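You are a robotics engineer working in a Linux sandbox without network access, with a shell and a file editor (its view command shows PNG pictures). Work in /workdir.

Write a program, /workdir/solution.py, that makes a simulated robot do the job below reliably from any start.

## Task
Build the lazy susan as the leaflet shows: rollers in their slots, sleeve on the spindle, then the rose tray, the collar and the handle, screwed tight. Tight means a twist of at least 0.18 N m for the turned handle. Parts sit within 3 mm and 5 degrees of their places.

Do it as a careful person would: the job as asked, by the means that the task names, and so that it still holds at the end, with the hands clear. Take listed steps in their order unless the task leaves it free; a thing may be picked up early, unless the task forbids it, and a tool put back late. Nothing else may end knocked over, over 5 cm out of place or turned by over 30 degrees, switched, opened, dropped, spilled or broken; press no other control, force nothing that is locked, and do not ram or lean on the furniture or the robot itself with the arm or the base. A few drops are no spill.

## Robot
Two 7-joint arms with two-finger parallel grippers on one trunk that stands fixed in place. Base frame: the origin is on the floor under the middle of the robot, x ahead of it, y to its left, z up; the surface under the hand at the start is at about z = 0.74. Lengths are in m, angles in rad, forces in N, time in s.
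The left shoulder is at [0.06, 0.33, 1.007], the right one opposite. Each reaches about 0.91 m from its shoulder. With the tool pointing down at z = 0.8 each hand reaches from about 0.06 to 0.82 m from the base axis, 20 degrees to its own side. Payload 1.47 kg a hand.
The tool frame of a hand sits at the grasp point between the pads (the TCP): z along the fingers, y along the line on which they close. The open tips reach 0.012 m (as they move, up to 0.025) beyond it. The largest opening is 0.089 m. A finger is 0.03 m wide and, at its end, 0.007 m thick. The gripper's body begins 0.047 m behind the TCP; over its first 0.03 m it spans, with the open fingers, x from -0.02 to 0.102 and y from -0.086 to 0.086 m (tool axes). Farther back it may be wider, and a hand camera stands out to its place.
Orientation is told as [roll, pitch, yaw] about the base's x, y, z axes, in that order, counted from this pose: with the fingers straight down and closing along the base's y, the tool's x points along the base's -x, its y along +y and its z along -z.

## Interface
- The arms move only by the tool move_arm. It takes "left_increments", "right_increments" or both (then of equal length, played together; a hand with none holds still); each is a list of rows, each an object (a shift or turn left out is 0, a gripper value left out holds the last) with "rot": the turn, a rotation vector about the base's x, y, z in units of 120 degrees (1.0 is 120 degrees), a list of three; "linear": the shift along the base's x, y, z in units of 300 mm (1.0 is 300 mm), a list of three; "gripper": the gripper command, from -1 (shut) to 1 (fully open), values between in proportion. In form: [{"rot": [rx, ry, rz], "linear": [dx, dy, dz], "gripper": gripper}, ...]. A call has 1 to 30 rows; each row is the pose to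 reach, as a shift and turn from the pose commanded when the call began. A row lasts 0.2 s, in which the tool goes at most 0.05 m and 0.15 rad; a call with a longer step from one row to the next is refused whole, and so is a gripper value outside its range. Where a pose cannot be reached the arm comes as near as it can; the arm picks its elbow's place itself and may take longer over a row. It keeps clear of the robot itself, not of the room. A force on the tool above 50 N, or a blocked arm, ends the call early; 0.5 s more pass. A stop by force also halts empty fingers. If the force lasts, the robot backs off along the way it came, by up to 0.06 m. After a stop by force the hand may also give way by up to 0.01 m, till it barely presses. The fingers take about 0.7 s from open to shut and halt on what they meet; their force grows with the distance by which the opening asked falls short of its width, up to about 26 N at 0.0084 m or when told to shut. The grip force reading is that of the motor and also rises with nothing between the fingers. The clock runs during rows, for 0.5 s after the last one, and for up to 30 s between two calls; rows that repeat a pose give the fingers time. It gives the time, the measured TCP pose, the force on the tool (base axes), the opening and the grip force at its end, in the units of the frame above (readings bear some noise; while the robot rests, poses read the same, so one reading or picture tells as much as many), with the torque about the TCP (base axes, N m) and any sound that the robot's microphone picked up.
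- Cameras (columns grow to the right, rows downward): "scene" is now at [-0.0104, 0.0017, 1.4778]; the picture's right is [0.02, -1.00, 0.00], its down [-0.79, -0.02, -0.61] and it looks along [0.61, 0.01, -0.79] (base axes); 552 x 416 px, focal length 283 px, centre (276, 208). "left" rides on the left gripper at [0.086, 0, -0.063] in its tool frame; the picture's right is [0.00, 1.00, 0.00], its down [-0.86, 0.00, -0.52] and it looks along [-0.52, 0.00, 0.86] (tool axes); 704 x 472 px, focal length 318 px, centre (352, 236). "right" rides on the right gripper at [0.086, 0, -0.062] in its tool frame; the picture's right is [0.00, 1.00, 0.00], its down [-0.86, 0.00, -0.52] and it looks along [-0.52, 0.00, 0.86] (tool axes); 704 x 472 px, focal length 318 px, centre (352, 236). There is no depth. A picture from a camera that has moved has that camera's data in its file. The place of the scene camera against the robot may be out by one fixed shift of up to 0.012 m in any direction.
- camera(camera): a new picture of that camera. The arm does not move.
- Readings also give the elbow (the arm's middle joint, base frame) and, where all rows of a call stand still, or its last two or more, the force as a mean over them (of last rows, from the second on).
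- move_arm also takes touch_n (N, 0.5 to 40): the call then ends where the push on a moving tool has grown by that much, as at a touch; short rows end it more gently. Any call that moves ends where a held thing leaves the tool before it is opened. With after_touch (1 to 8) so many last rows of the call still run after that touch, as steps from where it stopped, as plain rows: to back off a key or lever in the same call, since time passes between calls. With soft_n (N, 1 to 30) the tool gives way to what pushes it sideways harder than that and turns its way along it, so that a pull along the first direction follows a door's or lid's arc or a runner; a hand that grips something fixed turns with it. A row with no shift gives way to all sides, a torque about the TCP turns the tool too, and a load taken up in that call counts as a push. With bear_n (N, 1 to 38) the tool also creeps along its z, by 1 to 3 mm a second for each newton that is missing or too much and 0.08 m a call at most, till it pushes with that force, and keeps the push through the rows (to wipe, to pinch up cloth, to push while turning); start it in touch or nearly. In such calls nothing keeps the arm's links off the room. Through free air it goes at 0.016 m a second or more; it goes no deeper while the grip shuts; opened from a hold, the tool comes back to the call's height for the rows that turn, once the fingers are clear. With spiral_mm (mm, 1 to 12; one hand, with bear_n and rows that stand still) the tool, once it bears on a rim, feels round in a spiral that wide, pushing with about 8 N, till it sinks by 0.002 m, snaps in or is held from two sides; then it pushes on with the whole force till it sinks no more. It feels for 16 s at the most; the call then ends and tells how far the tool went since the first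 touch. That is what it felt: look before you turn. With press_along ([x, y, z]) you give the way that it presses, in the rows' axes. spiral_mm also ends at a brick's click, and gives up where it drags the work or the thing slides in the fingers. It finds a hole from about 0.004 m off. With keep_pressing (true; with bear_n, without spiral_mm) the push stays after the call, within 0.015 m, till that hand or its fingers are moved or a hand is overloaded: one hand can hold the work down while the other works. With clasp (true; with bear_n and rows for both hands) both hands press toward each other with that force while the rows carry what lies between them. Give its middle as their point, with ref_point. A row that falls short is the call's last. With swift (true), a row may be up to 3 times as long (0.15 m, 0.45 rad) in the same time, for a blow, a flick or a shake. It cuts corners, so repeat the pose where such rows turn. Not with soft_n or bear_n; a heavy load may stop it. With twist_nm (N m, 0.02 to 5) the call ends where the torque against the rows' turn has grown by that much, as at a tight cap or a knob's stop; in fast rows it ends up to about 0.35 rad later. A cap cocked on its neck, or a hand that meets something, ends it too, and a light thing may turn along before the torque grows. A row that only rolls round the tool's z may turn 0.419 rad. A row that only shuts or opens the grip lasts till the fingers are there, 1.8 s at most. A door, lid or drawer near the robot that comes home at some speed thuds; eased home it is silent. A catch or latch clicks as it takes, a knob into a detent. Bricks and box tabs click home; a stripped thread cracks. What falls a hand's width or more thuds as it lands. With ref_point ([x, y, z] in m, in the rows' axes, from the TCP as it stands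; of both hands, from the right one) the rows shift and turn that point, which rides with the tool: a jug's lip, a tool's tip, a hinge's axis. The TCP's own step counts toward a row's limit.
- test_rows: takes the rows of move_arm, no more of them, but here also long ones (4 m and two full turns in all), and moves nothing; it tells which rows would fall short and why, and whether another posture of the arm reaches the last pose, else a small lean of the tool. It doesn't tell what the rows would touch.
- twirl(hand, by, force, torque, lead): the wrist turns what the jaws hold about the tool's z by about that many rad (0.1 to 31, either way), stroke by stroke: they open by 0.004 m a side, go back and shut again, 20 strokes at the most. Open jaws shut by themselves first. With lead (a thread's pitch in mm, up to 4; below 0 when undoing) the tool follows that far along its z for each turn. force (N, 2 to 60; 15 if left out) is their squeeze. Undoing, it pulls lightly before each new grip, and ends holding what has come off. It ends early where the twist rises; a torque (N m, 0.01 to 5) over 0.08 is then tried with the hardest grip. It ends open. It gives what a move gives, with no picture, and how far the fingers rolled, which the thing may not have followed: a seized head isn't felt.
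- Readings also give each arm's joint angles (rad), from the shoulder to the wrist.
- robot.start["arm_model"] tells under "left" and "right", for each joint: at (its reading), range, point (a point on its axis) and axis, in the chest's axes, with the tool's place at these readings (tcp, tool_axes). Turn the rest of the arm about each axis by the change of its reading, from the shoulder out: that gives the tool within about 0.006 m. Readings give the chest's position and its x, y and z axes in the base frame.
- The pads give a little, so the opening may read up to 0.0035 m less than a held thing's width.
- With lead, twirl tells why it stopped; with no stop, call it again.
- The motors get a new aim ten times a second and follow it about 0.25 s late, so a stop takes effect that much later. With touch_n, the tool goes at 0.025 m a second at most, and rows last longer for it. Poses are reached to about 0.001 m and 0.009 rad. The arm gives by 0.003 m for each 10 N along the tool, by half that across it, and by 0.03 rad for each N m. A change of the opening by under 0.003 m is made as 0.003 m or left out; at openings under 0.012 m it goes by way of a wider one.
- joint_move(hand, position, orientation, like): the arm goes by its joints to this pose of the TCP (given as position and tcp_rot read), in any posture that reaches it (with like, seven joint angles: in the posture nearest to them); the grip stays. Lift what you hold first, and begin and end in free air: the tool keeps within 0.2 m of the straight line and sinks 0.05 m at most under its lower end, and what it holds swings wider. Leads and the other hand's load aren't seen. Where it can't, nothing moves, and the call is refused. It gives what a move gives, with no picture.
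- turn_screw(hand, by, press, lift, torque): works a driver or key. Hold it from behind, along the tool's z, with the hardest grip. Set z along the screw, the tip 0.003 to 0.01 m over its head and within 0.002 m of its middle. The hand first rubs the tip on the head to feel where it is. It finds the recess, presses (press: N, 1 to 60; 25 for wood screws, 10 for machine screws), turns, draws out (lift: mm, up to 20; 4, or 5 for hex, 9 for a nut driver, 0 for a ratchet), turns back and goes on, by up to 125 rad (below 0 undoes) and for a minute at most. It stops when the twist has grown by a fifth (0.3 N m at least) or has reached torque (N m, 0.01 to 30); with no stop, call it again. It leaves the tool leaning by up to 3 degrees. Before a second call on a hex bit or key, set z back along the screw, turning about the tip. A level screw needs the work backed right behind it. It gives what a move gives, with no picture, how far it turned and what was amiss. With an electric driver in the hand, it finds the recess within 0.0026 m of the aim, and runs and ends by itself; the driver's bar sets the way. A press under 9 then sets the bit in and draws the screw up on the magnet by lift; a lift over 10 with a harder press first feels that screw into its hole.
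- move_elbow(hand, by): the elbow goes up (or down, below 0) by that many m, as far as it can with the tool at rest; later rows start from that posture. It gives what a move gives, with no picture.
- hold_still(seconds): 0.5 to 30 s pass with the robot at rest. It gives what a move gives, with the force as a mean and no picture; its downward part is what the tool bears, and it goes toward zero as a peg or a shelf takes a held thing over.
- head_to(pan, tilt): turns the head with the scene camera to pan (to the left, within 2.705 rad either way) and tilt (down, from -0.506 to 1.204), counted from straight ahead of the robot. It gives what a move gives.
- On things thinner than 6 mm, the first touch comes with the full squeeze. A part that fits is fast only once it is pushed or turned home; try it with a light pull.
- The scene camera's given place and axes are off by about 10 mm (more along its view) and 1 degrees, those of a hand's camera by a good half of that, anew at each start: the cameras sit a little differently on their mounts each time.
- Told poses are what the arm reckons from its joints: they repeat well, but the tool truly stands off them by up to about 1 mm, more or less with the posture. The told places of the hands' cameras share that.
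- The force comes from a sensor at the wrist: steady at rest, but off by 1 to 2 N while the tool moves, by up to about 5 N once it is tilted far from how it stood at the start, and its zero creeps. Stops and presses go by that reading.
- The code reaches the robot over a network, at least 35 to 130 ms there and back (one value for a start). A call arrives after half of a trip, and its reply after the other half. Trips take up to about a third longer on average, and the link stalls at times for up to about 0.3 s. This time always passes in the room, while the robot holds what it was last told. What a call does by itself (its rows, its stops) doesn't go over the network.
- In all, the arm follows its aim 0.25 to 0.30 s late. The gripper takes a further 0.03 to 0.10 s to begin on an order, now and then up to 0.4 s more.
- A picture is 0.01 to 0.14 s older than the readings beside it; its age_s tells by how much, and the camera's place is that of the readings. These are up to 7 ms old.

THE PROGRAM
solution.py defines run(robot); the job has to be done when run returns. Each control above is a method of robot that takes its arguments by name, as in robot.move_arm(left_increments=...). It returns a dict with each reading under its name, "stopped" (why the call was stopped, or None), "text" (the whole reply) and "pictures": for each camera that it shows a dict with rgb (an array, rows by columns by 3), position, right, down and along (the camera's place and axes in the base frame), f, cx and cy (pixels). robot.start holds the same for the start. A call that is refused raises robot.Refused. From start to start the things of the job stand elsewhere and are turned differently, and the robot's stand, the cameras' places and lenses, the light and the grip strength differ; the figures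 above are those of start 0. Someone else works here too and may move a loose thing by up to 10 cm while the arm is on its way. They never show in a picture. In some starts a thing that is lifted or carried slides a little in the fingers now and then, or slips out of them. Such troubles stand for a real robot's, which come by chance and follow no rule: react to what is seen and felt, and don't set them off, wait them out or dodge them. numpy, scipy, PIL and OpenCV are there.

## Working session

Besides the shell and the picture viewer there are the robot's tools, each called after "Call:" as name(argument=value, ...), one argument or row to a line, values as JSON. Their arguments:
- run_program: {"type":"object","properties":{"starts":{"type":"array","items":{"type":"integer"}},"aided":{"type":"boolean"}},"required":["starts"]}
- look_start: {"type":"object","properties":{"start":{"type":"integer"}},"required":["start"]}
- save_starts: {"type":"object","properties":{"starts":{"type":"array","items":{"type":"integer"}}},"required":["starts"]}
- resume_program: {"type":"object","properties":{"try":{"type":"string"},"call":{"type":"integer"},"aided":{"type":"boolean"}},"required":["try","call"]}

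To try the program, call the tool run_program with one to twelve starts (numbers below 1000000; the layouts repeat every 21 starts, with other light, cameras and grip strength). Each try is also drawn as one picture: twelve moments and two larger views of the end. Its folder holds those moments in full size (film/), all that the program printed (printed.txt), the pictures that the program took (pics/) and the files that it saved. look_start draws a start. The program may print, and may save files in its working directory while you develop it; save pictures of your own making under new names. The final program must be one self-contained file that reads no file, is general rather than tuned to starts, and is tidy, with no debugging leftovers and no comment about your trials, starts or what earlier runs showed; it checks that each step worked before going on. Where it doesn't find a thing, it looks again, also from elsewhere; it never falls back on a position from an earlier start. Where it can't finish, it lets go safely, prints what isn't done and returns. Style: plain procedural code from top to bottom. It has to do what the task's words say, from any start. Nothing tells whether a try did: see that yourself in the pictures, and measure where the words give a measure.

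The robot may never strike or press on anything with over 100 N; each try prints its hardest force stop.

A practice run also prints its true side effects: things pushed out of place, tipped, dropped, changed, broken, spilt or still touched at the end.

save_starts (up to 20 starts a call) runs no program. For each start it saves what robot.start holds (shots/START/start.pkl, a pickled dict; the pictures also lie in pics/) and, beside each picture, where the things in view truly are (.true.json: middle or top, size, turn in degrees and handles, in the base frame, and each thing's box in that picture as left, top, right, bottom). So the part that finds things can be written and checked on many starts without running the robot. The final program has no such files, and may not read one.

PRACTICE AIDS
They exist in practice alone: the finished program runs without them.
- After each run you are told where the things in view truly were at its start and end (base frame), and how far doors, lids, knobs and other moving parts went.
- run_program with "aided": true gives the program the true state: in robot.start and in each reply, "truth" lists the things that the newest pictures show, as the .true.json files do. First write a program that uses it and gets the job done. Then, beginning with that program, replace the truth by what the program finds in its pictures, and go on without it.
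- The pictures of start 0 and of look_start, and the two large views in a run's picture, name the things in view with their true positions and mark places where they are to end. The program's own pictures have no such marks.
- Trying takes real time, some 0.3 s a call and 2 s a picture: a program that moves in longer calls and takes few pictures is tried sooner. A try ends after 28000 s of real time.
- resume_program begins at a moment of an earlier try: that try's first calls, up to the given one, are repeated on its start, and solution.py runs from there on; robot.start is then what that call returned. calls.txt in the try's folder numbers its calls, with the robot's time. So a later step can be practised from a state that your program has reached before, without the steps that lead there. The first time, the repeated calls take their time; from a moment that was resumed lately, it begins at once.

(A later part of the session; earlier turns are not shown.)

```bash
cd /workdir && wc -l src/*.py && cat mk.sh && cat src/p0_head.py src/p1_arm.py
```

```text
  269 src/p0_head.py
  133 src/p1_arm.py
  249 src/p2_vision.py
  258 src/p3_find.py
  126 src/p4_plan.py
  375 src/p5_job.py
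 1410 total
#!/bin/sh
# mk.sh [extra dev files]: builds solution.py; "mk.sh final" builds it without hooks
cd /workdir
if [ "$1" = final ]; then cat src/p*.py > solution.py; else cat src/p*.py dev/hooks.py "$@" > solution.py; fi
python3 -m pyflakes solution.py 2>/dev/null | head; python3 -m py_compile solution.py; wc -l solution.py
"""Builds the lazy susan: three rollers, the sleeve, the tray, the collar and the handle.

A pose is a pair of a place and a matrix of axes. A part is a dict of its name, its middle and its axis.
A plate (the board, the rack, the base) is a dict of its name, the middle of its top and its angle.
A shot is a picture with its camera's data. Lengths are in m unless they are said to be in mm.
"""
import itertools
import math

import cv2
import numpy as np
from scipy.ndimage import gaussian_filter1d, map_coordinates, maximum_filter1d
from scipy.spatial.transform import Rotation

HANDS = ('left', 'right')
UP = np.array([0.0, 0.0, 1.0])

# The joint angles that the arms keep to: clear of their stops, of full stretch and of a straight wrist.
JOINT_RANGE = np.array([[-2.0, -1.2, -1.0, 0.6, -2.2, 0.25, -2.85], [2.0, 1.9, 1.0, 2.75, 2.2, 2.7, 2.85]])

# Where a hand waits, clear of the other arm's work and of the scene camera's view.
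PARKS = {'left': np.array([0.24, 0.33, 1.05]), 'right': np.array([0.24, -0.38, 1.05])}

# The gripper and its camera, in the tool's axes.
FULL_OPENING = 0.089
FINGER_ROOM, WRIST_LENGTH, HOVER = 0.014, 0.247, 0.1
TIP_REACH = ([0.0, 0.014, 0.035, 0.06, 0.089], [0.024, 0.02414, 0.02341, 0.02003, 0.01104])
CAMERA_PLACE = np.array([0.0863, 0.0, -0.0629])
CAMERA_AXES = Rotation.from_matrix([[0, -0.8557, -0.5174], [1, 0, 0], [0, -0.5174, 0.8557]]).as_matrix()

# The workplace: the heights of its tops, their half sizes, and places counted from the middle of the board.
TOPS = {'table': 0.74, 'board': 0.746, 'rack': 0.768, 'base': 0.77}
HALF_SIZES = {'board': (0.145, 0.39), 'rack': (0.095, 0.03), 'base': (0.095,), 'tray': (0.125,)}
RACK_PLACE, PEG_PLACE = np.array([-0.02, -0.2, 0.022]), np.array([0.032, -0.3])
TABLE_FRONT, TABLE_SIDE, LEAFLET_FOOT = -0.42, 0.42, 0.165
MAP_ORIGIN, MAP_SHAPE, MAP_CELL = np.array([0.0, -0.7]), (650, 750), 0.002

# Every part is a turned shape, given by its section: (radius, height from its middle) in mm.
SECTIONS = {
    'spindle': [(0, -35.5), (4, -35.5), (4, 34.7), (3.2, 35.5), (0, 35.5)],
    'roller': [(0, -15), (2.5, -15), (2.5, -7), (15, -7), (15, 7), (2.5, 7), (2.5, 15), (0, 15)],
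    'sleeve': [(4.2, -25.7), (8, -25.7), (8.7, -25), (8.7, 25), (8, 25.7), (4.2, 25.7)],
    'tray': [(9.4, -19), (122, -19), (125, -12), (125, 3), (116, 3), (114, -9), (20.4, -9), (20.4, 17), (18, 19),
             (9.4, 19)],
    'collar': [(4.2, -4), (17, -4), (17, 4), (4.2, 4)],
    'handle': [(0, -31), (14.9, -31), (14.6, -28), (12, -24.5), (10.6, -21), (10, -17), (10.8, -12), (12.1, -7),
               (14.7, -2), (17.9, 3.5), (19.2, 8.5), (19.6, 13), (19.2, 17), (18.4, 21.3), (14.8, 25.7), (11.5, 28.6),
               (5.6, 30.3), (0, 30.6)],
}
SECTIONS = {name: np.array(points) / 1000 for name, points in SECTIONS.items()}
SLOT_RADIUS, RACK_PITCH, SLOT_DEPTH, SPINDLE_HEIGHT = 0.062, 0.065, 0.003, 0.071

# How a part can be set down on a level top: the tilt of its axis in degrees.
RESTS = {'roller': [90], 'sleeve': [0, 90], 'tray': [0], 'collar': [0, 90], 'handle': [0, 84]}

# The parts in the order of assembly, their number, and those that are the same at both ends.
COUNTS = {'roller': 3, 'sleeve': 1, 'tray': 1, 'collar': 1, 'handle': 1}
REVERSIBLE = ('roller', 'sleeve', 'collar')

# The height of a part's middle over the base's top when it is in place, and how far above that it first meets something.
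SEAT_HEIGHTS = {'sleeve': 0.02575, 'tray': 0.031, 'collar': 0.0555, 'handle': 0.0905}
ENTRIES = {'roller': 0.018, 'sleeve': 0.071, 'tray': 0.059, 'collar': 0.0195, 'handle': 0.0115}

# The handle's thread: its pitch, how far above the seat it begins, and the twists in N m that mean snug and tight.
THREAD_PITCH, THREAD_START, SNUG_TWIST, TIGHT_TWIST = 0.00125, 0.0085, 0.07, 0.28

# Where the pads take a part across its axis: its width and the height there, how far behind the tips that may lie,
# and how many degrees the fingers may lean from the axis.
GRIPS = {
    'roller': (0.03, 0.0, (0.006, 0.002), 90),
    'sleeve': (0.0174, 0.012, (0.01, 0.006, 0.003), 90),
    'tray': (0.0408, 0.008, (0.012, 0.008), 15),
    'collar': (0.034, 0.0005, (0.003, 0.002), 60),
    'handle': (0.039, 0.013, (0.012, 0.006), 90),
}

# How far a part's middle and axis may be from a guess: lying anyhow, on the spindle, and level at a known height.
LOOSE = (0.02, 0.02, 0.005, 0.3, 0.3, 0.3)
THREADED = (0.002, 0.002, 0.005, 0.001, 0.001, 0.001)
LEVEL = (0.02, 0.02, 0.0001, 0.001, 0.001, 0.001)

state = {}


# ---------------------------------------------------------------- geometry

def unit(vector):
    return vector / np.linalg.norm(vector, axis=-1, keepdims=True)


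def heading(angle):
    return np.array([math.cos(angle), math.sin(angle), 0.0])


def angle_between(first, second):
    return math.acos(np.clip(first @ second, -1, 1))


def turn_by(rotation_vector):
    return cv2.Rodrigues(np.asarray(rotation_vector, float))[0]


def turn_between(start, end):
    return Rotation.from_matrix(end @ start.T).as_rotvec()


def axis_frame(axis):
    """Axes with z along the given one and y level."""
    side = np.cross(UP, axis)
    side = unit(side) if np.linalg.norm(side) > 1e-6 else np.array([0.0, 1.0, 0.0])
    return np.column_stack([np.cross(side, axis), side, axis])


def tool_axes(bearing, tilt=0.0):
    """The tool pointing down, its camera side toward the bearing and its fingers tilted that way."""
    return Rotation.from_euler('ZY', [bearing, -tilt]).as_matrix() @ np.diag([1.0, -1.0, -1.0])


def raised(pose, height):
    return pose[0] + height * UP, pose[1]


def tip_reach(opening):
    return float(np.interp(opening, *TIP_REACH))


def make_part(name, middle, axis=UP):
    return {'name': name, 'middle': np.array(middle, float), 'axis': unit(np.array(axis, float))}


def make_plate(name, place, angle=0.0):
    return {'name': name, 'middle': np.array([*place[:2], TOPS[name]]), 'angle': angle}


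def plate_pose(plate):
    return plate['middle'], turn_by(UP * plate['angle'])


def on_plate(plate, points):
    """The points' places in the plate's own level axes."""
    return (points[..., :2] - plate['middle'][:2]) @ plate_pose(plate)[1][:2, :2]


def beyond_edge(offsets, half_size):
    """How far places lie outside a disc (one half size) or a rectangle (two) round the origin."""
    if len(half_size) == 1:
        return np.linalg.norm(offsets, axis=-1) - half_size[0]
    return (abs(offsets) - half_size).max(-1)


def slots_of(plate):
    """The rollers as they would lie in the three slots of the base or the rack."""
    middle, angle = plate['middle'] - SLOT_DEPTH * UP, plate['angle']
    if plate['name'] == 'rack':
        return [make_part('roller', middle + k * RACK_PITCH * heading(angle), heading(angle + math.pi / 2)) for k in (-1, 0, 1)]
    ways = [heading(angle + k * 2 * math.pi / 3) for k in range(3)]
    return [make_part('roller', middle + SLOT_RADIUS * way, way) for way in ways]


def ground(points):
    """The height of the table, the board, the rack or the base under each point."""
    heights = np.full(points.shape[:-1], TOPS['table'])
    for name, plate in state['plates'].items():
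        heights[(beyond_edge(on_plate(plate, points), HALF_SIZES[name]) < 0) & (heights < TOPS[name])] = TOPS[name]
    return heights


def radius_of(name):
    return SECTIONS[name][:, 0].max()


def half_length(name):
    return -SECTIONS[name][0, 1]


def resting_part(name, place, tilt, bearing):
    """A part that rests on a level top at that place, its axis tilted toward the bearing."""
    height = (SECTIONS[name] @ [math.sin(tilt), -math.cos(tilt)]).max()
    return make_part(name, place + height * UP, heading(bearing) * math.sin(tilt) + UP * math.cos(tilt))


def into_tool(part, pose):
    return dict(part, middle=(part['middle'] - pose[0]) @ pose[1], axis=part['axis'] @ pose[1])


def out_of_tool(part, pose):
    return dict(part, middle=pose[0] + pose[1] @ part['middle'], axis=pose[1] @ part['axis'])


def carry_over(pose, part, goal):
    """The pose that stands to the goal as this one stands to the part, turned as little as can be."""
    axis = -goal['axis'] if part['name'] in REVERSIBLE and part['axis'] @ goal['axis'] < 0 else goal['axis']
    turn = Rotation.align_vectors([axis], [part['axis']])[0].as_matrix()
    return goal['middle'] + turn @ (pose[0] - part['middle']), turn @ pose[1]


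def misfit(part, other):
    """How far two poses of a part lie apart: the distance and the angle."""
    angle = angle_between(part['axis'], other['axis'])
    return np.linalg.norm(part['middle'] - other['middle']), min(angle, math.pi - angle) if part['name'] in REVERSIBLE else angle


def alike(part, other, distance, angle):
    return all(np.less(misfit(part, other), (distance, angle)))


def apart(place, other):
    """The level distance between two places."""
    return np.linalg.norm(place[..., :2] - other[..., :2], axis=-1)


def section_rings(part, count=24):
    """The circles through the corners of a part's section, as (corner, point, xyz)."""
    angles = np.linspace(0, 2 * math.pi, count, endpoint=False)
    radius, height = SECTIONS[part['name']].T[:, :, None]
    local = np.stack([radius * np.cos(angles), radius * np.sin(angles), height + 0 * angles], -1)
    return local @ axis_frame(part['axis']).T + part['middle']


def surface_points(part, spacing):
    """Points all over a part's surface, about that far apart."""
    section, rings = SECTIONS[part['name']], []
    for start, end in zip(section, section[1:]):
        for radius, height in np.linspace(start, end, 1 + math.ceil(np.linalg.norm(end - start) / spacing)):
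            angles = np.linspace(0, 2 * math.pi, 4 + int(2 * math.pi * radius / spacing), endpoint=False)
            rings.append(np.column_stack([radius * np.cos(angles), radius * np.sin(angles), height + 0 * angles]))
    return np.vstack(rings) @ axis_frame(part['axis']).T + part['middle']


def inside_part(part, points):
    """Which of the points lie in the part's material."""
    name = part['name']
    cell, half = 0.0002, half_length(name)
    if name not in state['solids']:
        corners = np.round((SECTIONS[name] + [0, half]) / cell).astype(np.int32)
        solid = np.zeros(corners.max(0)[::-1] + 2, np.uint8)
        state['solids'][name] = cv2.erode(cv2.fillPoly(solid, [corners], 1), np.ones((3, 3)), borderValue=1) > 0
        state['solids'][name][0] = False
    solid = state['solids'][name]
    offset = points - part['middle']
    height = offset @ part['axis']
    radius = np.sqrt(np.maximum((offset ** 2).sum(-1) - height ** 2, 0))
    rows = np.clip(np.round((height + half) / cell), 0, solid.shape[0] - 1).astype(int)
    return solid[rows, np.minimum(np.round(radius / cell), solid.shape[1] - 1).astype(int)]


def inside_fingers(points, opening):
    """Which of the points, in the tool's axes, lie in a finger."""
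    across, out, back = abs(points[..., 0]), abs(points[..., 1]) - opening / 2, tip_reach(opening) - points[..., 2]
    pad = (across < 0.0167) & (out < 0.0075) & (back > -0.0005)
    rib = (across < 0.0095) & (out < 0.0145) & (back > 0.011)
    links = (across < 0.02) & (back > 0.04) & (out < 0.055)
    return (out > 0.0002) & (pad | rib | links)


def gripper_points(opening):
    """Points all over the side of the gripper that can meet something, in the tool's axes."""
    finger = [(x, out, 0) for x in (-16, -8, 0, 8, 16) for out in (0.5, 7)]
    finger += [(x, 7, back) for x in (-16, 16) for back in (10, 20, 32, 45)]
    finger += [(0, 14, 11), (-9, 14, 19), (9, 14, 19), (-9, 14, 35), (9, 14, 35)]
    corner = 53 - 0.12 * opening * 1000, 61 + 0.2 * opening * 1000
    finger += [(x, out, back) for x in (-6, 6) for out, back in np.linspace((19, 45), corner, 5)]
    finger = np.array(finger) / 1000 * [1, 1, -1] + [0, opening / 2, tip_reach(opening)]
    body = list(itertools.product((-20, -7, 6, 19, 32), np.linspace(-50, 50, 9), [-47]))
    body += list(itertools.product((-34, 38), (-48, -24, 0, 24, 48), (-100, -150)))
    body += list(itertools.product([-56], (-17, 0, 17), (-80, -120)))
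    camera = list(itertools.product((55, 70, 86, 102), (-20, -7, 7, 20), [-47]))
    camera += list(itertools.product([113], (-20, 0, 20), (-65, -90)))
    return np.vstack([finger, finger * [1, -1, 1], np.array(body + camera) / 1000])


# ---------------------------------------------------------------- the arms

def command(control, **arguments):
    """Calls one of the robot's controls, keeps its readings and tells why it stopped, if it did."""
    state['reply'] = getattr(state['robot'], control)(**arguments)
    return state['reply']['stopped']


def other_hand(hand):
    return 'right' if hand == 'left' else 'left'


def reading(hand, name):
    return np.array(state['reply'][f'{hand}_{name}'])


def tool_pose(hand):
    turn = Rotation.from_euler('xyz', reading(hand, 'tcp_rot')).as_matrix()
    return reading(hand, 'position'), turn @ np.diag([-1.0, 1.0, -1.0])


def arm_chain(hand, joints):
    """For rows of joint angles: the tool's place and axes, and a point and the axis of every joint."""
    start = state['robot'].start
    model = start['arm_model'][hand]
    turn = np.tile(np.array(start['chest axes']).T, (len(joints), 1, 1))
    shift = np.array(start['chest position'])
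    points, axes = [], []
    for point, axis, angles in zip(np.array(model['point']), unit(np.array(model['axis'])), (joints - model['at']).T):
        points.append(turn @ point + shift)
        axes.append(turn @ axis)
        turn = turn @ Rotation.from_rotvec(angles[:, None] * axis).as_matrix()
        shift = points[-1] - turn @ point
    return turn @ model['tcp'] + shift, turn @ np.array(model['tool_axes']).T, np.stack(points, 1), np.stack(axes, 1)


def postures(hand, places, tools):
    """Joint angles for the tool's poses, elbow up, and how awkward each posture is (infinite where out of reach)."""
    side = 1 if hand == 'left' else -1
    wrists = places - WRIST_LENGTH * tools[:, :, 2] - arm_chain(hand, np.zeros((1, 7)))[2][0, 0]
    bearings = np.arctan2(wrists[:, 1], wrists[:, 0])
    joints = np.tile([0.0, 0.4, 0.0, 1.5, 0.0, 1.2, 0.0], (len(places), 1))
    joints[:, 0] = -side * bearings
    joints[:, 6] = side * (np.arctan2(tools[:, 0, 1], -tools[:, 1, 1]) - bearings)
    for _ in range(16):
        place, tool, points, axes = arm_chain(hand, joints)
        turn = Rotation.from_matrix(tools @ tool.transpose(0, 2, 1)).as_rotvec()
        miss = np.concatenate([places - place, 0.3 * turn], 1)
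        rates = np.concatenate([np.cross(axes, place[:, None] - points), 0.3 * axes], 2)
        rates[:, 2] = 0
        step = np.linalg.solve(rates @ rates.transpose(0, 2, 1) + 1e-4 * np.eye(7), rates @ miss[..., None])[..., 0]
        joints = joints + step / np.maximum(1, abs(step).max(1, keepdims=True) / 0.4)
    joints = (joints + math.pi) % (2 * math.pi) - math.pi
    room = np.minimum(joints - JOINT_RANGE[0], JOINT_RANGE[1] - joints)
    reached = (np.linalg.norm(miss, axis=1) < 0.001) & (room > 0).all(1)
    forearm_and_hand = np.stack([(points[:, 3] + points[:, 5]) / 2, points[:, 5], places], 1)
    reached &= apart(forearm_and_hand, PARKS[other_hand(hand)]).min(1) > 0.26
    if 'board' in state['plates']:
        reached &= points[:, 3:, 1].max(1) < state['plates']['board']['middle'][1] + TABLE_SIDE - 0.11
    return joints, np.where(reached, (np.maximum(0, 1 - room / 0.4) ** 2).sum(1), np.inf)


def aimed_pose(hand):
    """The pose last asked of the tool, from which the next rows count; the measured one if it didn't get there."""
    (place, tool), aim = tool_pose(hand), state['aims'].get(hand)
    reached = aim and np.linalg.norm(aim[0] - place) < 0.002 and np.linalg.norm(turn_between(aim[1], tool)) < 0.02
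    return aim if reached else (place, tool)


def follow(hand, poses, stride=0.04, **options):
    """Leads the tool through the poses on straight lines. Tells why it stopped, if it did."""
    steps = [aimed_pose(hand)]
    for place, tool in poses:
        last_place, last_tool = steps[-1]
        shift, turn = place - last_place, turn_between(last_tool, tool)
        count = math.ceil(max(np.linalg.norm(shift) / stride, np.linalg.norm(turn) / 0.13, 0.1))
        steps += [(last_place + shift * k / count, turn_by(turn * k / count) @ last_tool) for k in range(1, count + 1)]
    for first in range(0, len(steps) - 1, 22):
        rows = [{'linear': ((place - steps[first][0]) / 0.3).tolist(),
                 'rot': (turn_between(steps[first][1], tool) / math.radians(120)).tolist()}
                for place, tool in steps[first + 1:first + 23]]
        stopped = command('move_arm', **{f'{hand}_increments': rows}, **options)
        state['aims'][hand] = None if stopped else poses[-1]
        if stopped:
            return stopped
    return None


def gateway(hand, pose):
    """A pose over this one from which the arm can swing across everything on the table, and its joint angles."""
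    place, tool = pose
    top = max([TOPS['base'] + SPINDLE_HEIGHT] + [section_rings(part)[..., 2].max() for part in state['parts']])
    load = 0.035 * (reading(hand, 'opening') < 0.08)
    rise = max(0.0, top + 0.055 + load + WRIST_LENGTH * (1 + tool[2, 2]) - place[2])
    back, shifts = unit((arm_chain(hand, np.zeros((1, 7)))[2][0, 0] - place) * [1, 1, 0]), np.array([0, 0.02, 0.04, 0.07, 0.1, -0.05])
    places = np.vstack([place + rise * UP + shifts[:, None] * back, place])
    joints, awkward = postures(hand, places, np.tile(tool, (len(places), 1, 1)))
    best = np.argmin(np.minimum(awkward, 200) + np.append(20 * abs(shifts), 100))
    return (places[best], tool), joints[best]


def swing(hand, pose):
    """Takes the tool up, across and down to a pose in free air."""
    leave, (arrive, joints) = gateway(hand, tool_pose(hand))[0], gateway(hand, pose)
    if leave[0][2] > tool_pose(hand)[0][2] + 0.005 and follow(hand, [leave]):
        return
    turn = Rotation.from_matrix(arrive[1] @ np.diag([-1.0, 1.0, -1.0])).as_euler('xyz')
    try:
        stopped = command('joint_move', hand=hand, position=arrive[0].tolist(), orientation=turn.tolist(), like=joints.tolist())
    except state['robot'].Refused:
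        stopped = follow(hand, [arrive])
    state['aims'][hand] = arrive
    if not stopped and np.linalg.norm(arrive[0] - pose[0]) > 0.001:
        follow(hand, [pose])


def park(hand):
    if np.linalg.norm(tool_pose(hand)[0] - PARKS[hand]) > 0.02:
        swing(hand, (PARKS[hand], tool_axes(0.0)))


def travel(hand, pose):
    """Swings a hand to a pose with the other one out of the way. Tells if it got there."""
    park(other_hand(hand))
    swing(hand, pose)
    return np.linalg.norm(tool_pose(hand)[0] - pose[0]) < 0.01


def set_opening(hand, opening):
    if abs(reading(hand, 'opening') - opening) > 0.002:
        command('move_arm', **{f'{hand}_increments': [{'gripper': min(1.0, 2 * opening / FULL_OPENING - 1)}]})
```

```bash
cd /workdir && cat src/p2_vision.py
```

```text
# ---------------------------------------------------------------- pictures

def take_picture(camera):
    command('hold_still', seconds=0.5)
    picture = state['robot'].camera(camera=camera)['pictures'][camera]
    axes = Rotation.from_matrix(np.column_stack([picture[way] for way in ('right', 'down', 'along')])).as_matrix()
    shot = {'camera': camera, 'rgb': picture['rgb'].astype(np.float32), 'eye': np.array(picture['position']),
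            'axes': axes, 'f': picture['f'], 'centre': np.array([picture['cx'], picture['cy']]) - 0.5}
    if camera in HANDS:
        shot.update(pose=(reading(camera, 'position'), axes @ CAMERA_AXES.T), opening=float(reading(camera, 'opening')))
        shot = mounted(shot, state['mounts'].get(camera, np.zeros(6)))
    return shot


def mounted(shot, mount):
    """A hand camera's shot with the camera placed by the tool's pose and its error on the mount."""
    place, tool = shot['pose']
    return dict(shot, eye=place + tool @ (CAMERA_PLACE + mount[:3]), axes=tool @ CAMERA_AXES @ turn_by(mount[3:6]))


def project(shot, points):
    seen = (points - shot['eye']) @ shot['axes']
    return seen[..., :2] / np.maximum(seen[..., 2:], 1e-3) * shot['f'] + shot['centre']


def back_project(shot, pixels, height):
    flat = (np.asarray(pixels, float) - shot['centre']) / shot['f']
    rays = np.concatenate([flat, np.ones_like(flat[..., :1])], -1) @ shot['axes'].T
    return shot['eye'] + rays * ((height - shot['eye'][2]) / np.minimum(rays[..., 2], -1e-3))[..., None]


def in_picture(shot, pixels):
    return ((pixels > 3) & (pixels < np.array(shot['rgb'].shape[1::-1]) - 4)).all(-1)


def sample(image, pixels):
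    if image.ndim == 3:
        return np.stack([sample(image[..., k], pixels) for k in range(image.shape[2])], -1)
    return map_coordinates(image, [pixels[..., 1], pixels[..., 0]], order=1, mode='nearest', output=np.float32)


def hidden(shot, points, parts=()):
    """Which of the points the fingers or the given parts hide from the camera."""
    steps = np.concatenate([np.arange(0.0008, 0.01, 0.0008), np.arange(0.01, 0.06, 0.002), np.arange(0.06, 0.2, 0.005)])
    rays = points[:, None] + unit(shot['eye'] - points)[:, None] * steps[:, None]
    blocked = np.zeros(rays.shape[:2], bool)
    for part in parts:
        blocked |= inside_part(part, rays)
    blocked &= steps < np.linalg.norm(shot['eye'] - points, axis=1)[:, None]
    place, tool = shot['pose']
    eye = (shot['eye'] - place) @ tool
    offsets = (points - place) @ tool - eye
    shares = np.minimum((np.linspace(0.017, -0.017, 13) - eye[0]) / np.minimum(offsets[:, :1], -1e-6), 1)
    return blocked.any(1) | inside_fingers(eye + offsets[:, None] * shares[..., None], shot['opening']).any(1)


# ---------------------------------------------------------------- fitting outlines to edges

def picture_normals(shot, points, tangents, outward):
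    pixels = project(shot, points)
    normals = unit(project(shot, points + 1e-4 * tangents) - pixels + 1e-12)[:, ::-1] * [1, -1]
    return pixels, normals * np.copysign(1, (normals * (project(shot, points + 1e-4 * outward) - pixels)).sum(1))[:, None]


def match_edges(shot, image, outline, reach):
    """Pairs an outline's points with the strongest edges within reach pixels: their pixels, normals and weights.

    In an image of one channel only steps up from the inside count, in a colour image any change does.
    """
    pixels, normals = picture_normals(shot, *outline)
    steps = np.arange(-reach - 2, reach + 2.01, 0.25)
    lines = pixels[:, None] + normals[:, None] * steps[:, None]
    sideways = (normals[:, ::-1] * [-1, 1])[:, None]
    slope = 4 * gaussian_filter1d(sum(sample(image, lines + k * sideways) for k in (-1, 0, 1)) / 3, 3, axis=1, order=1)
    strength = np.linalg.norm(slope, axis=2) if image.ndim == 3 else slope
    peaks = (strength[:, 8:-8] >= strength[:, 7:-9]) & (strength[:, 8:-8] > strength[:, 9:-7])
    best = 8 + np.argmax(strength[:, 8:-8] * peaks / (1 + (steps[8:-8] / reach) ** 2), axis=1)
    before, top, after = (strength[np.arange(len(pixels)), best + k] for k in (-1, 0, 1))
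    distance = steps[best] + 0.25 * np.clip(0.5 * (before - after) / np.minimum(before - 2 * top + after, -1e-9), -1, 1)
    weights = np.clip(top / 4 - 0.5, 0, 1) * peaks[np.arange(len(pixels)), best - 8] * in_picture(shot, pixels)
    return pixels + normals * distance[:, None], normals, weights


def edge_errors(shot, points, match):
    return ((project(shot, points) - match[0]) * match[1]).sum(1)


def fit_step(errors, pull, matches, size, reach):
    """The change of size numbers that best clears the edge errors, mismatches aside, and the pull to earlier belief.

    Also gives the share of the outline that then lies on edges.
    """
    weights = np.concatenate([match[2] for match in matches])
    trials = np.vstack([np.zeros(size), 1e-5 * np.eye(size)])
    misses, pulls = np.array([errors(trial) for trial in trials]), np.array([pull(trial) for trial in trials])
    rates, pull_rates = (misses[1:] - misses[0]) / 1e-5, (pulls[1:] - pulls[0]) / 1e-5
    change = np.zeros(size)
    for scale in max(0.4, reach / 5) * np.array([3, 2, 1.5, 1, 1, 1]):
        trusted = rates * weights / (1 + ((misses[0] + change @ rates) / scale) ** 2)
        change = -np.linalg.solve(trusted @ rates.T + pull_rates @ pull_rates.T + 1e-3 * np.eye(size),
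                                  trusted @ misses[0] + pull_rates @ pulls[0])
    return change, weights @ (abs(misses[0] + change @ rates) < 0.9) / max(len(weights), 40)


def part_outline(part, eye):
    """The edges of a part that face the eye: their points, their tangents and the directions out of the part."""
    section, frame = SECTIONS[part['name']], axis_frame(part['axis'])
    eye = (eye - part['middle']) @ frame
    eye_radius, eye_angle = max(math.hypot(*eye[:2]), 1e-6), math.atan2(eye[1], eye[0])
    runs = np.roll(section, -1, 0) - section
    faces = unit(runs)[:, ::-1] * [1, -1]
    rows = []
    for k, (radius, height) in enumerate(section):
        angles = np.linspace(0, 2 * math.pi, int(np.clip(radius * 3500, 20, 100)), endpoint=False)
        sight = np.column_stack([eye_radius * np.cos(angles - eye_angle) - radius, 0 * angles + eye[2] - height])
        front, back = sight @ faces[k] > 0, sight @ faces[k - 1] > 0
        convex = runs[k - 1, 0] * runs[k, 1] > runs[k - 1, 1] * runs[k, 0]
        down_the_bore = faces[k - 1, 0] < -0.99 and front.all() != back.all() and not front.any()
        if radius > 0 and convex and not down_the_bore:
            edge = (front != back) | (front & (faces[k] @ faces[k - 1] < 0.5))
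            rows += [[radius, height, angle, 0, 1, 0, *(faces[k] + faces[k - 1])] for angle in angles[edge]]
        if faces[k, 0] > 0.05:
            count = max(1, round(np.linalg.norm(runs[k]) / 0.002))
            for r, h in section[k] + runs[k] * ((np.arange(count) + 0.5) / count)[:, None]:
                cosine = (r + faces[k, 1] / faces[k, 0] * (h - eye[2])) / eye_radius
                rows += [[r, h, eye_angle + side * math.acos(cosine), runs[k, 0], 0, runs[k, 1], *faces[k]]
                         for side in (1, -1) if abs(cosine) < 1]
    rows = np.array(rows, float).T[..., None]
    radial = np.hstack([np.cos(rows[2]), np.sin(rows[2]), 0 * rows[2]])
    points = radial * rows[0] + UP * rows[1]
    tangents = unit(radial * rows[3] + np.cross(UP, radial) * rows[4] + UP * rows[5])
    return np.array([points @ frame.T + part['middle'], tangents @ frame.T, (radial * rows[6] + UP * rows[7]) @ frame.T])


def visible(shot, outline, parts):
    return outline[:, in_picture(shot, project(shot, outline[0])) & ~hidden(shot, outline[0], parts)]


def clear_outline(shot, part, cover):
    """The stretches of a part's outline that should stand out in a shot: not hidden, off the ground, before no slot."""
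    outline = visible(shot, part_outline(part, shot['eye']), [part, *cover])
    clear = outline[0, :, 2] > ground(outline[0]) + 0.001
    for plate in state['plates'].values():
        for slot in slots_of(plate) if plate['name'] != 'board' and part['name'] == 'roller' else []:
            behind = back_project(shot, project(shot, outline[0]), plate['middle'][2]) - slot['middle']
            behind = behind @ axis_frame(slot['axis'])[:, [2, 1]]
            clear &= np.minimum(beyond_edge(behind, (0.0077, 0.016)), beyond_edge(behind, (0.016, 0.003))) > 0.0012
    return outline[:, clear]


def fit_part(guess, shots, cover=(), doubt=LOOSE, doubt_axes=np.eye(3), reaches=(6, 4, 3, 2)):
    """Moves a part until its outline lies on the edges of the shots, and rates the fit.

    Cover lists what may hide it. Doubt tells how far its middle and its axis may be off along the given axes.
    """
    part = guess
    for reach in reaches:
        outlines = [clear_outline(shot, part, cover) for shot in shots]
        matches = [match_edges(shot, shot['rgb'], outline, reach) for shot, outline in zip(shots, outlines)]
        across = axis_frame(part['axis'])[:, :2]

        def errors(change):
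            turn, middle = turn_by(across @ change[3:]), part['middle']
            return np.concatenate([edge_errors(shot, (outline[0] - middle) @ turn.T + middle + change[:3], match)
                                   for shot, outline, match in zip(shots, outlines, matches)])

        def pull(change):
            middle, axis = part['middle'] + change[:3], turn_by(across @ change[3:]) @ part['axis']
            return 2 * (np.array([middle - guess['middle'], axis - guess['axis']]) @ doubt_axes).ravel() / doubt

        step, quality = fit_step(errors, pull, matches, 5, reach)
        part = dict(part, middle=part['middle'] + step[:3], axis=turn_by(across @ step[3:]) @ part['axis'], quality=quality)
    return part


def plate_outline(plate):
    """The rim of the base or the rack and the edges of its slots, in the form of part_outline."""
    if plate['name'] == 'base':
        rim = [(95 * way[0], 95 * way[1], *way[:2]) for way in map(heading, np.arange(120) * math.pi / 60)]
    else:
        rim = [(along, 30 * side, 0, side) for side in (1, -1) for along in range(-90, 91, 10)]
        rim += [(95 * side, along, side, 0) for side in (1, -1) for along in range(-25, 26, 5)]
    slot = [(7.7 * side, along, -side, 0) for side in (1, -1) for along in (-13.5, -10.5, -7, 7, 10.5, 13.5)]
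    slot += [(along, 16 * side, 0, -side) for side in (1, -1) for along in (-4.5, -1.5, 1.5, 4.5)]
    slot += [(along, 3 * side, 0, -side) for side in (1, -1) for along in (-13.5, -10.5, 10.5, 13.5)]
    pieces = [(np.array(rim), plate['middle'], heading(plate['angle']))]
    pieces += [(np.array(slot), roller['middle'] + SLOT_DEPTH * UP, roller['axis']) for roller in slots_of(plate)]
    points = np.vstack([middle + edge[:, :2] / 1000 @ [way, np.cross(UP, way)] for edge, middle, way in pieces])
    outward = np.vstack([edge[:, 2:] @ [way, np.cross(UP, way)] for edge, _, way in pieces])
    return np.array([points, np.cross(UP, outward), outward])


def fit_plate(plate, shots, cover, reaches):
    """Shifts and turns the base or the rack until its outline lies on the edges of the shots, and rates the fit."""
    for reach in reaches:
        outlines = [visible(shot, plate_outline(plate), cover) for shot in shots]
        matches = [match_edges(shot, shot['rgb'], outline, reach) for shot, outline in zip(shots, outlines)]

        def errors(change):
            turn, middle = turn_by(UP * change[3]), plate['middle']
            return np.concatenate([edge_errors(shot, (outline[0] - middle) @ turn.T + middle + change[:3], match)
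                                   for shot, outline, match in zip(shots, outlines, matches)])

        def pull(change):
            return np.array([(plate['middle'][2] + change[2] - TOPS[plate['name']]) / 0.0004, change[3] / 0.2])

        step, quality = fit_step(errors, pull, matches, 4, reach)
        plate = dict(plate, middle=plate['middle'] + step[:3], angle=plate['angle'] + step[3], quality=quality)
    return plate


def finger_outline(opening):
    """The edges of the two fingers as their own camera sees them, in the tool's axes."""
    edges = [((16.18, 6.79, -4), (16.18, 6.79, -16), (0, 1, 0), 8), ((14.78, 3.5, 0), (14.78, 5.5, 0), (0, 0, 1), 3),
             ((10, 0, -0.23), (-10, 0, -0.23), (0, -1, 0), 8), ((-14.53, 0, -6), (-14.53, 0, -30), (0, -1, 0), 10)]
    if opening < 0.04:
        edges.append(((8.78, 13.6, -25), (8.78, 13.6, -37), (0, 1, 0), 8))
    finger = np.array([[point / 1000, unit(np.subtract(end, start)), outward] for start, end, outward, count in edges
                       for point in np.linspace(start, end, count)]).transpose(1, 0, 2)
    finger[0] += [0, opening / 2 + 0.00011, tip_reach(opening)]
    return np.concatenate([finger, finger * [1, -1, 1]], 1)


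def fit_mount(shots):
    """How a hand camera sits on its mount, from shots of the dark fingers at several openings; and the fit's rating."""
    shots = [dict(shot, pose=(np.zeros(3), np.eye(3)), grey=shot['rgb'].mean(2)) for shot in shots]
    outlines = [finger_outline(shot['opening']) for shot in shots]
    shifts = np.array(list(itertools.product(np.arange(-0.018, 0.0181, 0.0015), repeat=3)))
    contrast = 0
    for shot, outline in zip(shots, outlines):
        nominal, darkness = mounted(shot, np.zeros(6)), cv2.GaussianBlur(np.clip(shot['grey'], 45, 85), (0, 0), 2)
        normals = picture_normals(nominal, *outline)[1]
        pixels = project(nominal, outline[0] - shifts[:, None])
        contrast += (sample(darkness, pixels + 4 * normals) - sample(darkness, pixels - 4 * normals)).sum(1)
    mount = np.concatenate([shifts[np.argmax(contrast)], np.zeros(3 + len(shots))])
    doubt = np.array([0.02] * 3 + [0.03] * 3 + [0.0001] * len(shots))
    for reach in (7, 5, 3, 2, 2):
        matches = [match_edges(mounted(shot, mount), shot['grey'], outline, reach) for shot, outline in zip(shots, outlines)]

        def errors(change):
            trial = mount + change
            return np.concatenate([edge_errors(mounted(shot, trial), outline[0] + np.sign(outline[0]) * [0, wider, 0], match)
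                                   for shot, outline, match, wider in zip(shots, outlines, matches, trial[6:])])

        step, quality = fit_step(errors, lambda change: (mount + change) / doubt, matches, len(mount), reach)
        mount = mount + step
    return mount[:6], quality
```

```bash
cd /workdir && cat src/p3_find.py
```

```text
# ---------------------------------------------------------------- the map of heights

def map_cells(points):
    return np.clip(np.round((points[..., :2] - MAP_ORIGIN) / MAP_CELL).astype(int), 0, np.array(MAP_SHAPE) - 1)


def map_places():
    return MAP_ORIGIN + MAP_CELL * np.indices(MAP_SHAPE).transpose(1, 2, 0)


def height_at(heights, points):
    cells = map_cells(points)
    return heights[cells[..., 0], cells[..., 1]]


def over_table(points):
    ahead, aside = np.moveaxis(on_plate(state['plates']['board'], points), -1, 0)
    return (ahead > TABLE_FRONT) & (ahead < LEAFLET_FOOT + 0.05) & (abs(aside) < TABLE_SIDE + 0.02)


def known(name):
    return [part for part in state['parts'] if part['name'] == name]


def spindle():
    return make_part('spindle', state['plates']['base']['middle'] + UP * SPINDLE_HEIGHT / 2)


def seats_of(name):
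    base = state['plates']['base']
    return slots_of(base) if name == 'roller' else [make_part(name, base['middle'] + UP * SEAT_HEIGHTS[name])]


def is_seated(part):
    """Whether a part is in its place. It can't sink below that, so a lower reading is allowed more error."""
    return any(apart(part['middle'], seat['middle']) < 0.003 and -0.005 < (part['middle'] - seat['middle'])[2] < 0.0025
               and misfit(part, seat)[1] < (0.035 if part['name'] == 'tray' else 0.08) for seat in seats_of(part['name']))


def height_map(parts):
    """The top of everything on the table, with these parts on it."""
    places = map_places()
    heights, on_board = ground(places), on_plate(state['plates']['board'], places)
    heights[np.linalg.norm(on_board - PEG_PLACE, axis=2) < 0.007] = TOPS['board'] + 0.016
    heights = np.maximum(heights, TOPS['table'] + np.minimum(3 * (on_board[..., 0] - LEAFLET_FOOT), 0.28))
    for part in [spindle(), *parts] if 'base' in state['plates'] else parts:
        points = surface_points(part, 0.0014)
        np.maximum.at(heights, tuple(map_cells(points).T), points[:, 2])
    return heights.astype(np.float32)


def widened(heights, margin):
    size = 2 * round(margin / MAP_CELL) + 1
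    return cv2.dilate(heights, np.ones((size, size)))


# ---------------------------------------------------------------- finding things in pictures

def tints(shot):
    """Lightness, redness and yellowness of every pixel, as logarithms."""
    red, green, blue = cv2.split(np.log(cv2.GaussianBlur(shot['rgb'], (0, 0), 0.8) + 2))
    return np.dstack([green, red - green, green - blue])


def colour_mask(shot, name):
    """The pixels that have the named thing's colour, judged against the grey of the table."""
    light, red, yellow = cv2.split(tints(shot) - state['grey'][shot['camera']])
    brass = (yellow - red > 0.3) & (red > -0.06) | (shot['rgb'][..., :2].min(2) > 235) & (yellow > 0.2)
    return {
        'board': (red > 0.13) & (yellow > 0.12) & (yellow - red < 0.2),
        'base': (red < 0.02) & (yellow - red > 0.18) & (yellow < 0.6),
        'rack': (light > 0.08) & (red > 0.06) & (yellow > 0.17) & ~brass,
        'tray': (light > 0.15) & (abs(red) < 0.13) & (yellow < 0.17) & (yellow - red < 0.15),
        'roller': (light < -0.35) & (abs(red) < 0.13) & (yellow < 0.2) & (yellow - red < 0.17),
        'handle': (red - 0.25 * light > 0.43) & (light < -0.3) & (yellow > 0.1) & (yellow - red < 0.15),
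        'sleeve': brass,
        'collar': brass,
    }[name].astype(np.float32)


def find_patch(shot, name, height):
    """Where the named flat thing best covers its colour at that height, and the share of it that is seen there."""
    places = map_places()
    pixels = project(shot, np.dstack([places, np.full(MAP_SHAPE, height)]))
    seen = sample(colour_mask(shot, name), pixels) * in_picture(shot, pixels)
    reach = int((max(HALF_SIZES[name]) + 0.02) / MAP_CELL)
    outside = beyond_edge((np.indices((2 * reach + 1,) * 2).transpose(1, 2, 0) - reach) * MAP_CELL, HALF_SIZES[name])
    kernel = (outside < 0) - 2.0 * ((outside > 0) & (outside < 0.02))
    scores = cv2.filter2D(seen, -1, kernel / (outside < 0).sum(), borderType=cv2.BORDER_CONSTANT)
    if name != 'board':
        scores *= over_table(places)
    return places[np.unravel_index(np.argmax(scores), MAP_SHAPE)], scores.max()


def slot_angle(base, shots, cover):
    """The direction of one of the base's three slots, by their darkness."""
    angles = np.arange(180) * math.pi / 90
    ring = base['middle'] + SLOT_RADIUS * np.array([heading(angle) for angle in angles])
    shade = np.zeros(len(angles))
    for shot in shots:
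        pixels = project(shot, ring)
        seen = in_picture(shot, pixels) & ~hidden(shot, ring, cover)
        if seen.any():
            light = sample(shot['rgb'][..., 1], pixels[seen])
            shade[seen] += np.median(light) - light
    return angles[np.argmax(gaussian_filter1d(shade.reshape(3, -1).sum(0), 4, mode='wrap'))]


def find_plate(name, shots, cover=()):
    """The base or the rack as hand camera shots show it, or None."""
    place, share = max((find_patch(shot, name, TOPS[name] - 0.005) for shot in shots), key=lambda patch: patch[1])
    plate = make_plate(name, place)
    if name == 'base':
        plate['angle'] = slot_angle(plate, shots, cover)
    plate = fit_plate(plate, shots, cover, (16, 10, 6, 4, 2, 2))
    return plate if share > 0.2 and plate['quality'] > 0.6 else None


def part_mask(shot, name):
    """Where a shot has the part's colour (1), another one (0), or the fingers (-1); specks and glints are smoothed over."""
    rows, columns = shot['rgb'].shape[:2]
    grid = np.mgrid[2:columns:4, 2:rows:4].T
    far = shot['eye'] + np.dstack([(grid - shot['centre']) / shot['f'], np.ones(grid.shape[:2])]) @ shot['axes'].T
    fingers = cv2.dilate(hidden(shot, far.reshape(-1, 3)).reshape(grid.shape[:2]).astype(np.uint8), np.ones((3, 3)))
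    fingers = cv2.resize(fingers, (columns, rows), interpolation=cv2.INTER_NEAREST) > 0
    mask = cv2.morphologyEx(colour_mask(shot, name) * ~fingers, cv2.MORPH_OPEN, np.ones((3, 3)))
    gap = 13 if name == 'handle' else 5
    return np.where(fingers, -1, cv2.morphologyEx(mask, cv2.MORPH_CLOSE, cv2.getStructuringElement(cv2.MORPH_ELLIPSE, (gap, gap))))


def overlap(part, shots, masks):
    """How well the part's silhouettes cover patches of the masks, from 0 to 1, and how many shots' worth of it is in view."""
    rings, shared, joined, views = section_rings(part, 16), 0.0, 1.0, 0.0
    for shot, mask in zip(shots, masks):
        pixels = np.round(project(shot, rings)).astype(np.int32)
        low, high = np.maximum(pixels.min((0, 1)) - 8, 0), np.maximum(pixels.max((0, 1)) + 8, 0)
        window = mask[low[1]:high[1], low[0]:high[0]]
        if window.size:
            drawn = np.zeros(window.shape, np.uint8)
            for pair in zip(pixels, pixels[1:]):
                cv2.fillConvexPoly(drawn, cv2.convexHull(np.vstack(pair) - low), 1)
            seen, patch = (drawn > 0) & (window >= 0), (window > 0) & (cv2.dilate(drawn, np.ones((13, 13))) > 0)
            shared, joined = shared + (seen & patch).sum(), joined + (seen | patch).sum()
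            views += seen.sum() / max(drawn.sum(), 1) * in_picture(shot, pixels).mean()
    return shared / joined, views


def rated(part, shots, masks):
    """The part with a score for how well it explains the shots: by its edges, by its colour and by being in view."""
    share, views = overlap(part, shots, masks)
    return dict(part, overlap=share, views=views, score=(part.get('quality', 0) + share) * min(1.0, 0.6 + 0.27 * views))


def resting_poses(name, shot, pixel, heights):
    """Poses of every direction in which a part that rests on something would be seen at that pixel."""
    poses = []
    for tilt in np.radians(range(0, 91 if name in REVERSIBLE else 181, 30)):
        height = resting_part(name, np.zeros(3), tilt, 0.0)['middle'][2]
        for level in np.arange(TOPS['table'], 0.845, 0.01):
            top = float(height_at(heights, back_project(shot, pixel, level + height)))
            if abs(top - level) <= 0.005 or level == TOPS['table'] and top < 0.85:
                place = back_project(shot, pixel, min(top, level + 0.006) + height) - height * UP
                poses += [resting_part(name, place, tilt, bearing)
                          for bearing in np.linspace(0, 2 * math.pi, 1 + round(15 * math.sin(tilt)), endpoint=False)]
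    return poses


def slot_is_filled(slot, shots, cover):
    """Whether a roller lies right in a slot: its colour shows where its wheel would, and nowhere else on the top round it."""
    wheel = surface_points(slot, 0.0015)
    wheel = wheel[(wheel[:, 2] > slot['middle'][2] + 0.007) & (abs((wheel - slot['middle']) @ slot['axis']) < 0.0055)]
    offsets = np.indices((61, 61)).reshape(2, -1).T - 30
    top = slot['middle'] + SLOT_DEPTH * UP + offsets / 1000 @ axis_frame(slot['axis'])[:, [2, 1]].T
    solid = (np.minimum(beyond_edge(offsets, (7.7, 16)), beyond_edge(offsets, (16, 3))) > 1.5) & (ground(top) > slot['middle'][2])
    shares, stray = [], 0
    for shot in shots:
        mask = colour_mask(shot, 'roller')
        seen = in_picture(shot, project(shot, wheel)) & ~hidden(shot, wheel, [slot, *cover])
        shares += list(sample(mask, project(shot, wheel[seen])))
        behind = cv2.dilate(hidden(shot, top, [slot, *cover]).reshape(61, 61).astype(np.uint8), np.ones((5, 5))).ravel()
        bare = project(shot, top[solid & (behind == 0)])
        stray = max(stray, sample(mask, bare[in_picture(shot, bare)]).sum())
    return len(shares) > 40 and np.mean(shares) > 0.3 and stray < 50


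def part_guesses(name, shots, masks, heights):
    """Poses that would explain the patches of the part's colour, the likeliest first."""
    def likeliest(poses, count):
        poses = sorted((rated(pose, shots, masks) for pose in poses), key=lambda pose: -pose['score'])
        return [pose for pose in poses[:count] if pose['score'] > 0.15]

    guesses = known(name)
    if name == 'tray':
        guesses += [make_part(name, [*find_patch(shot, name, height)[0], height]) for shot in shots for height in (0.765, 0.8, 0.84)]
    for shot, mask in zip(shots, masks) if name != 'tray' else ():
        _, _, sizes, centres = cv2.connectedComponentsWithStats((mask > 0).astype(np.uint8))
        for size, centre in zip(sizes[1:, cv2.CC_STAT_AREA], centres[1:]):
            place = back_project(shot, centre, TOPS['board'] + 0.015)
            if over_table(place) and 0.0001 < size * ((place - shot['eye']) @ shot['axes'][:, 2] / shot['f']) ** 2 < 0.005:
                guesses += likeliest(resting_poses(name, shot, centre, heights), 4)
    if name != 'roller':
        seat = seats_of(name)[0]['middle']
        guesses += likeliest([make_part(name, seat + UP * rise) for rise in np.arange(0, ENTRIES[name] + 0.002, 0.004)], 1)
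    return likeliest(guesses, 16)


def best_fit(guesses, shots, masks, cover):
    """The fit that scores best, starting from the guesses and then from shaken copies of the best so far."""
    name, best = guesses[0]['name'], {'score': -1.0}
    reaches, shift, turn = ((24, 16, 10, 6, 4, 3, 2), 0.008, 0.1) if name == 'tray' else ((10, 8, 6, 4, 3, 2), 0.002, 0.2)
    for _ in range(4):
        fits = [rated(fit_part(guess, shots, cover, reaches=reaches), shots, masks) for guess in guesses]
        fit = max(fits, key=lambda fit: fit['score'])
        if fit['score'] < max(best['score'] + 0.02, 0.5):
            return max(best, fit, key=lambda fit: fit['score'])
        best = fit
        guesses = [make_part(name, best['middle'] + state['dice'].normal(0, shift, 3), best['axis'] + state['dice'].normal(0, turn, 3))
                   for _ in range(8)]
    return best


def settled(part, shots, heights, cover):
    """The part measured again as exactly upright, if the spindle runs through it or it stands nearly so on its ground."""
    name, top = part['name'], spindle()['middle'] + UP * SPINDLE_HEIGHT / 2
    if name in ('sleeve', 'collar', 'handle') and apart(part['middle'], top) < 0.005 and part['middle'][2] < top[2] + half_length(name) - 0.003:
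        fits = [fit_part(make_part(name, np.append(part['middle'][:2], height)), shots, cover, doubt=THREADED)
                for height in (part['middle'][2], seats_of(name)[0]['middle'][2])]
        return max(fits, key=lambda fit: fit['quality'])
    upright = make_part(name, np.append(part['middle'][:2], height_at(heights, section_rings(part)).max() + half_length(name)))
    if alike(part, upright, 0.003, 0.028 if name == 'tray' else 0.12):
        return fit_part(upright, shots, cover, doubt=LEVEL, reaches=(3, 2))
    return part


def find_parts(name, shots, others):
    """The parts of a name that hand camera shots show, given the parts of other names. Doubtful ones are marked."""
    heights, cover, found = height_map(others), [spindle(), *others], []
    masks = [part_mask(shot, name) for shot in shots]
    if name == 'roller':
        slots = slots_of(state['plates']['base']) + slots_of(state['plates']['rack'])
        found = [dict(slot, sure=True) for slot in slots if slot_is_filled(slot, shots, cover)]
    explained = found + [part for part in others if {name, part['name']} == {'sleeve', 'collar'} and not is_seated(part)]
    for _ in range(COUNTS[name] - len(found) + 1):
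        for (shot, mask), part in itertools.product(zip(shots, masks), explained):
            cv2.fillConvexPoly(mask, cv2.convexHull(project(shot, section_rings(part)).reshape(-1, 2).astype(np.int32)), -1)
        guesses = len(found) < COUNTS[name] and part_guesses(name, shots, masks, heights)
        if not guesses:
            break
        fit = best_fit(guesses, shots, masks, cover + found)
        points = surface_points(fit, 0.002)
        supported = name == 'tray' or (points[:, 2] - height_at(heights, points)).min() < 0.005
        new = all(misfit(fit, other)[0] > 0.012 for other in found)
        if fit['score'] > 0.8 and supported and new and points[:, 2].min() > TOPS['table'] - 0.006:
            found.append(dict(settled(fit, shots, heights, cover), sure=fit['score'] > 1.1, score=fit['score']))
        explained = [fit]
    return found
```

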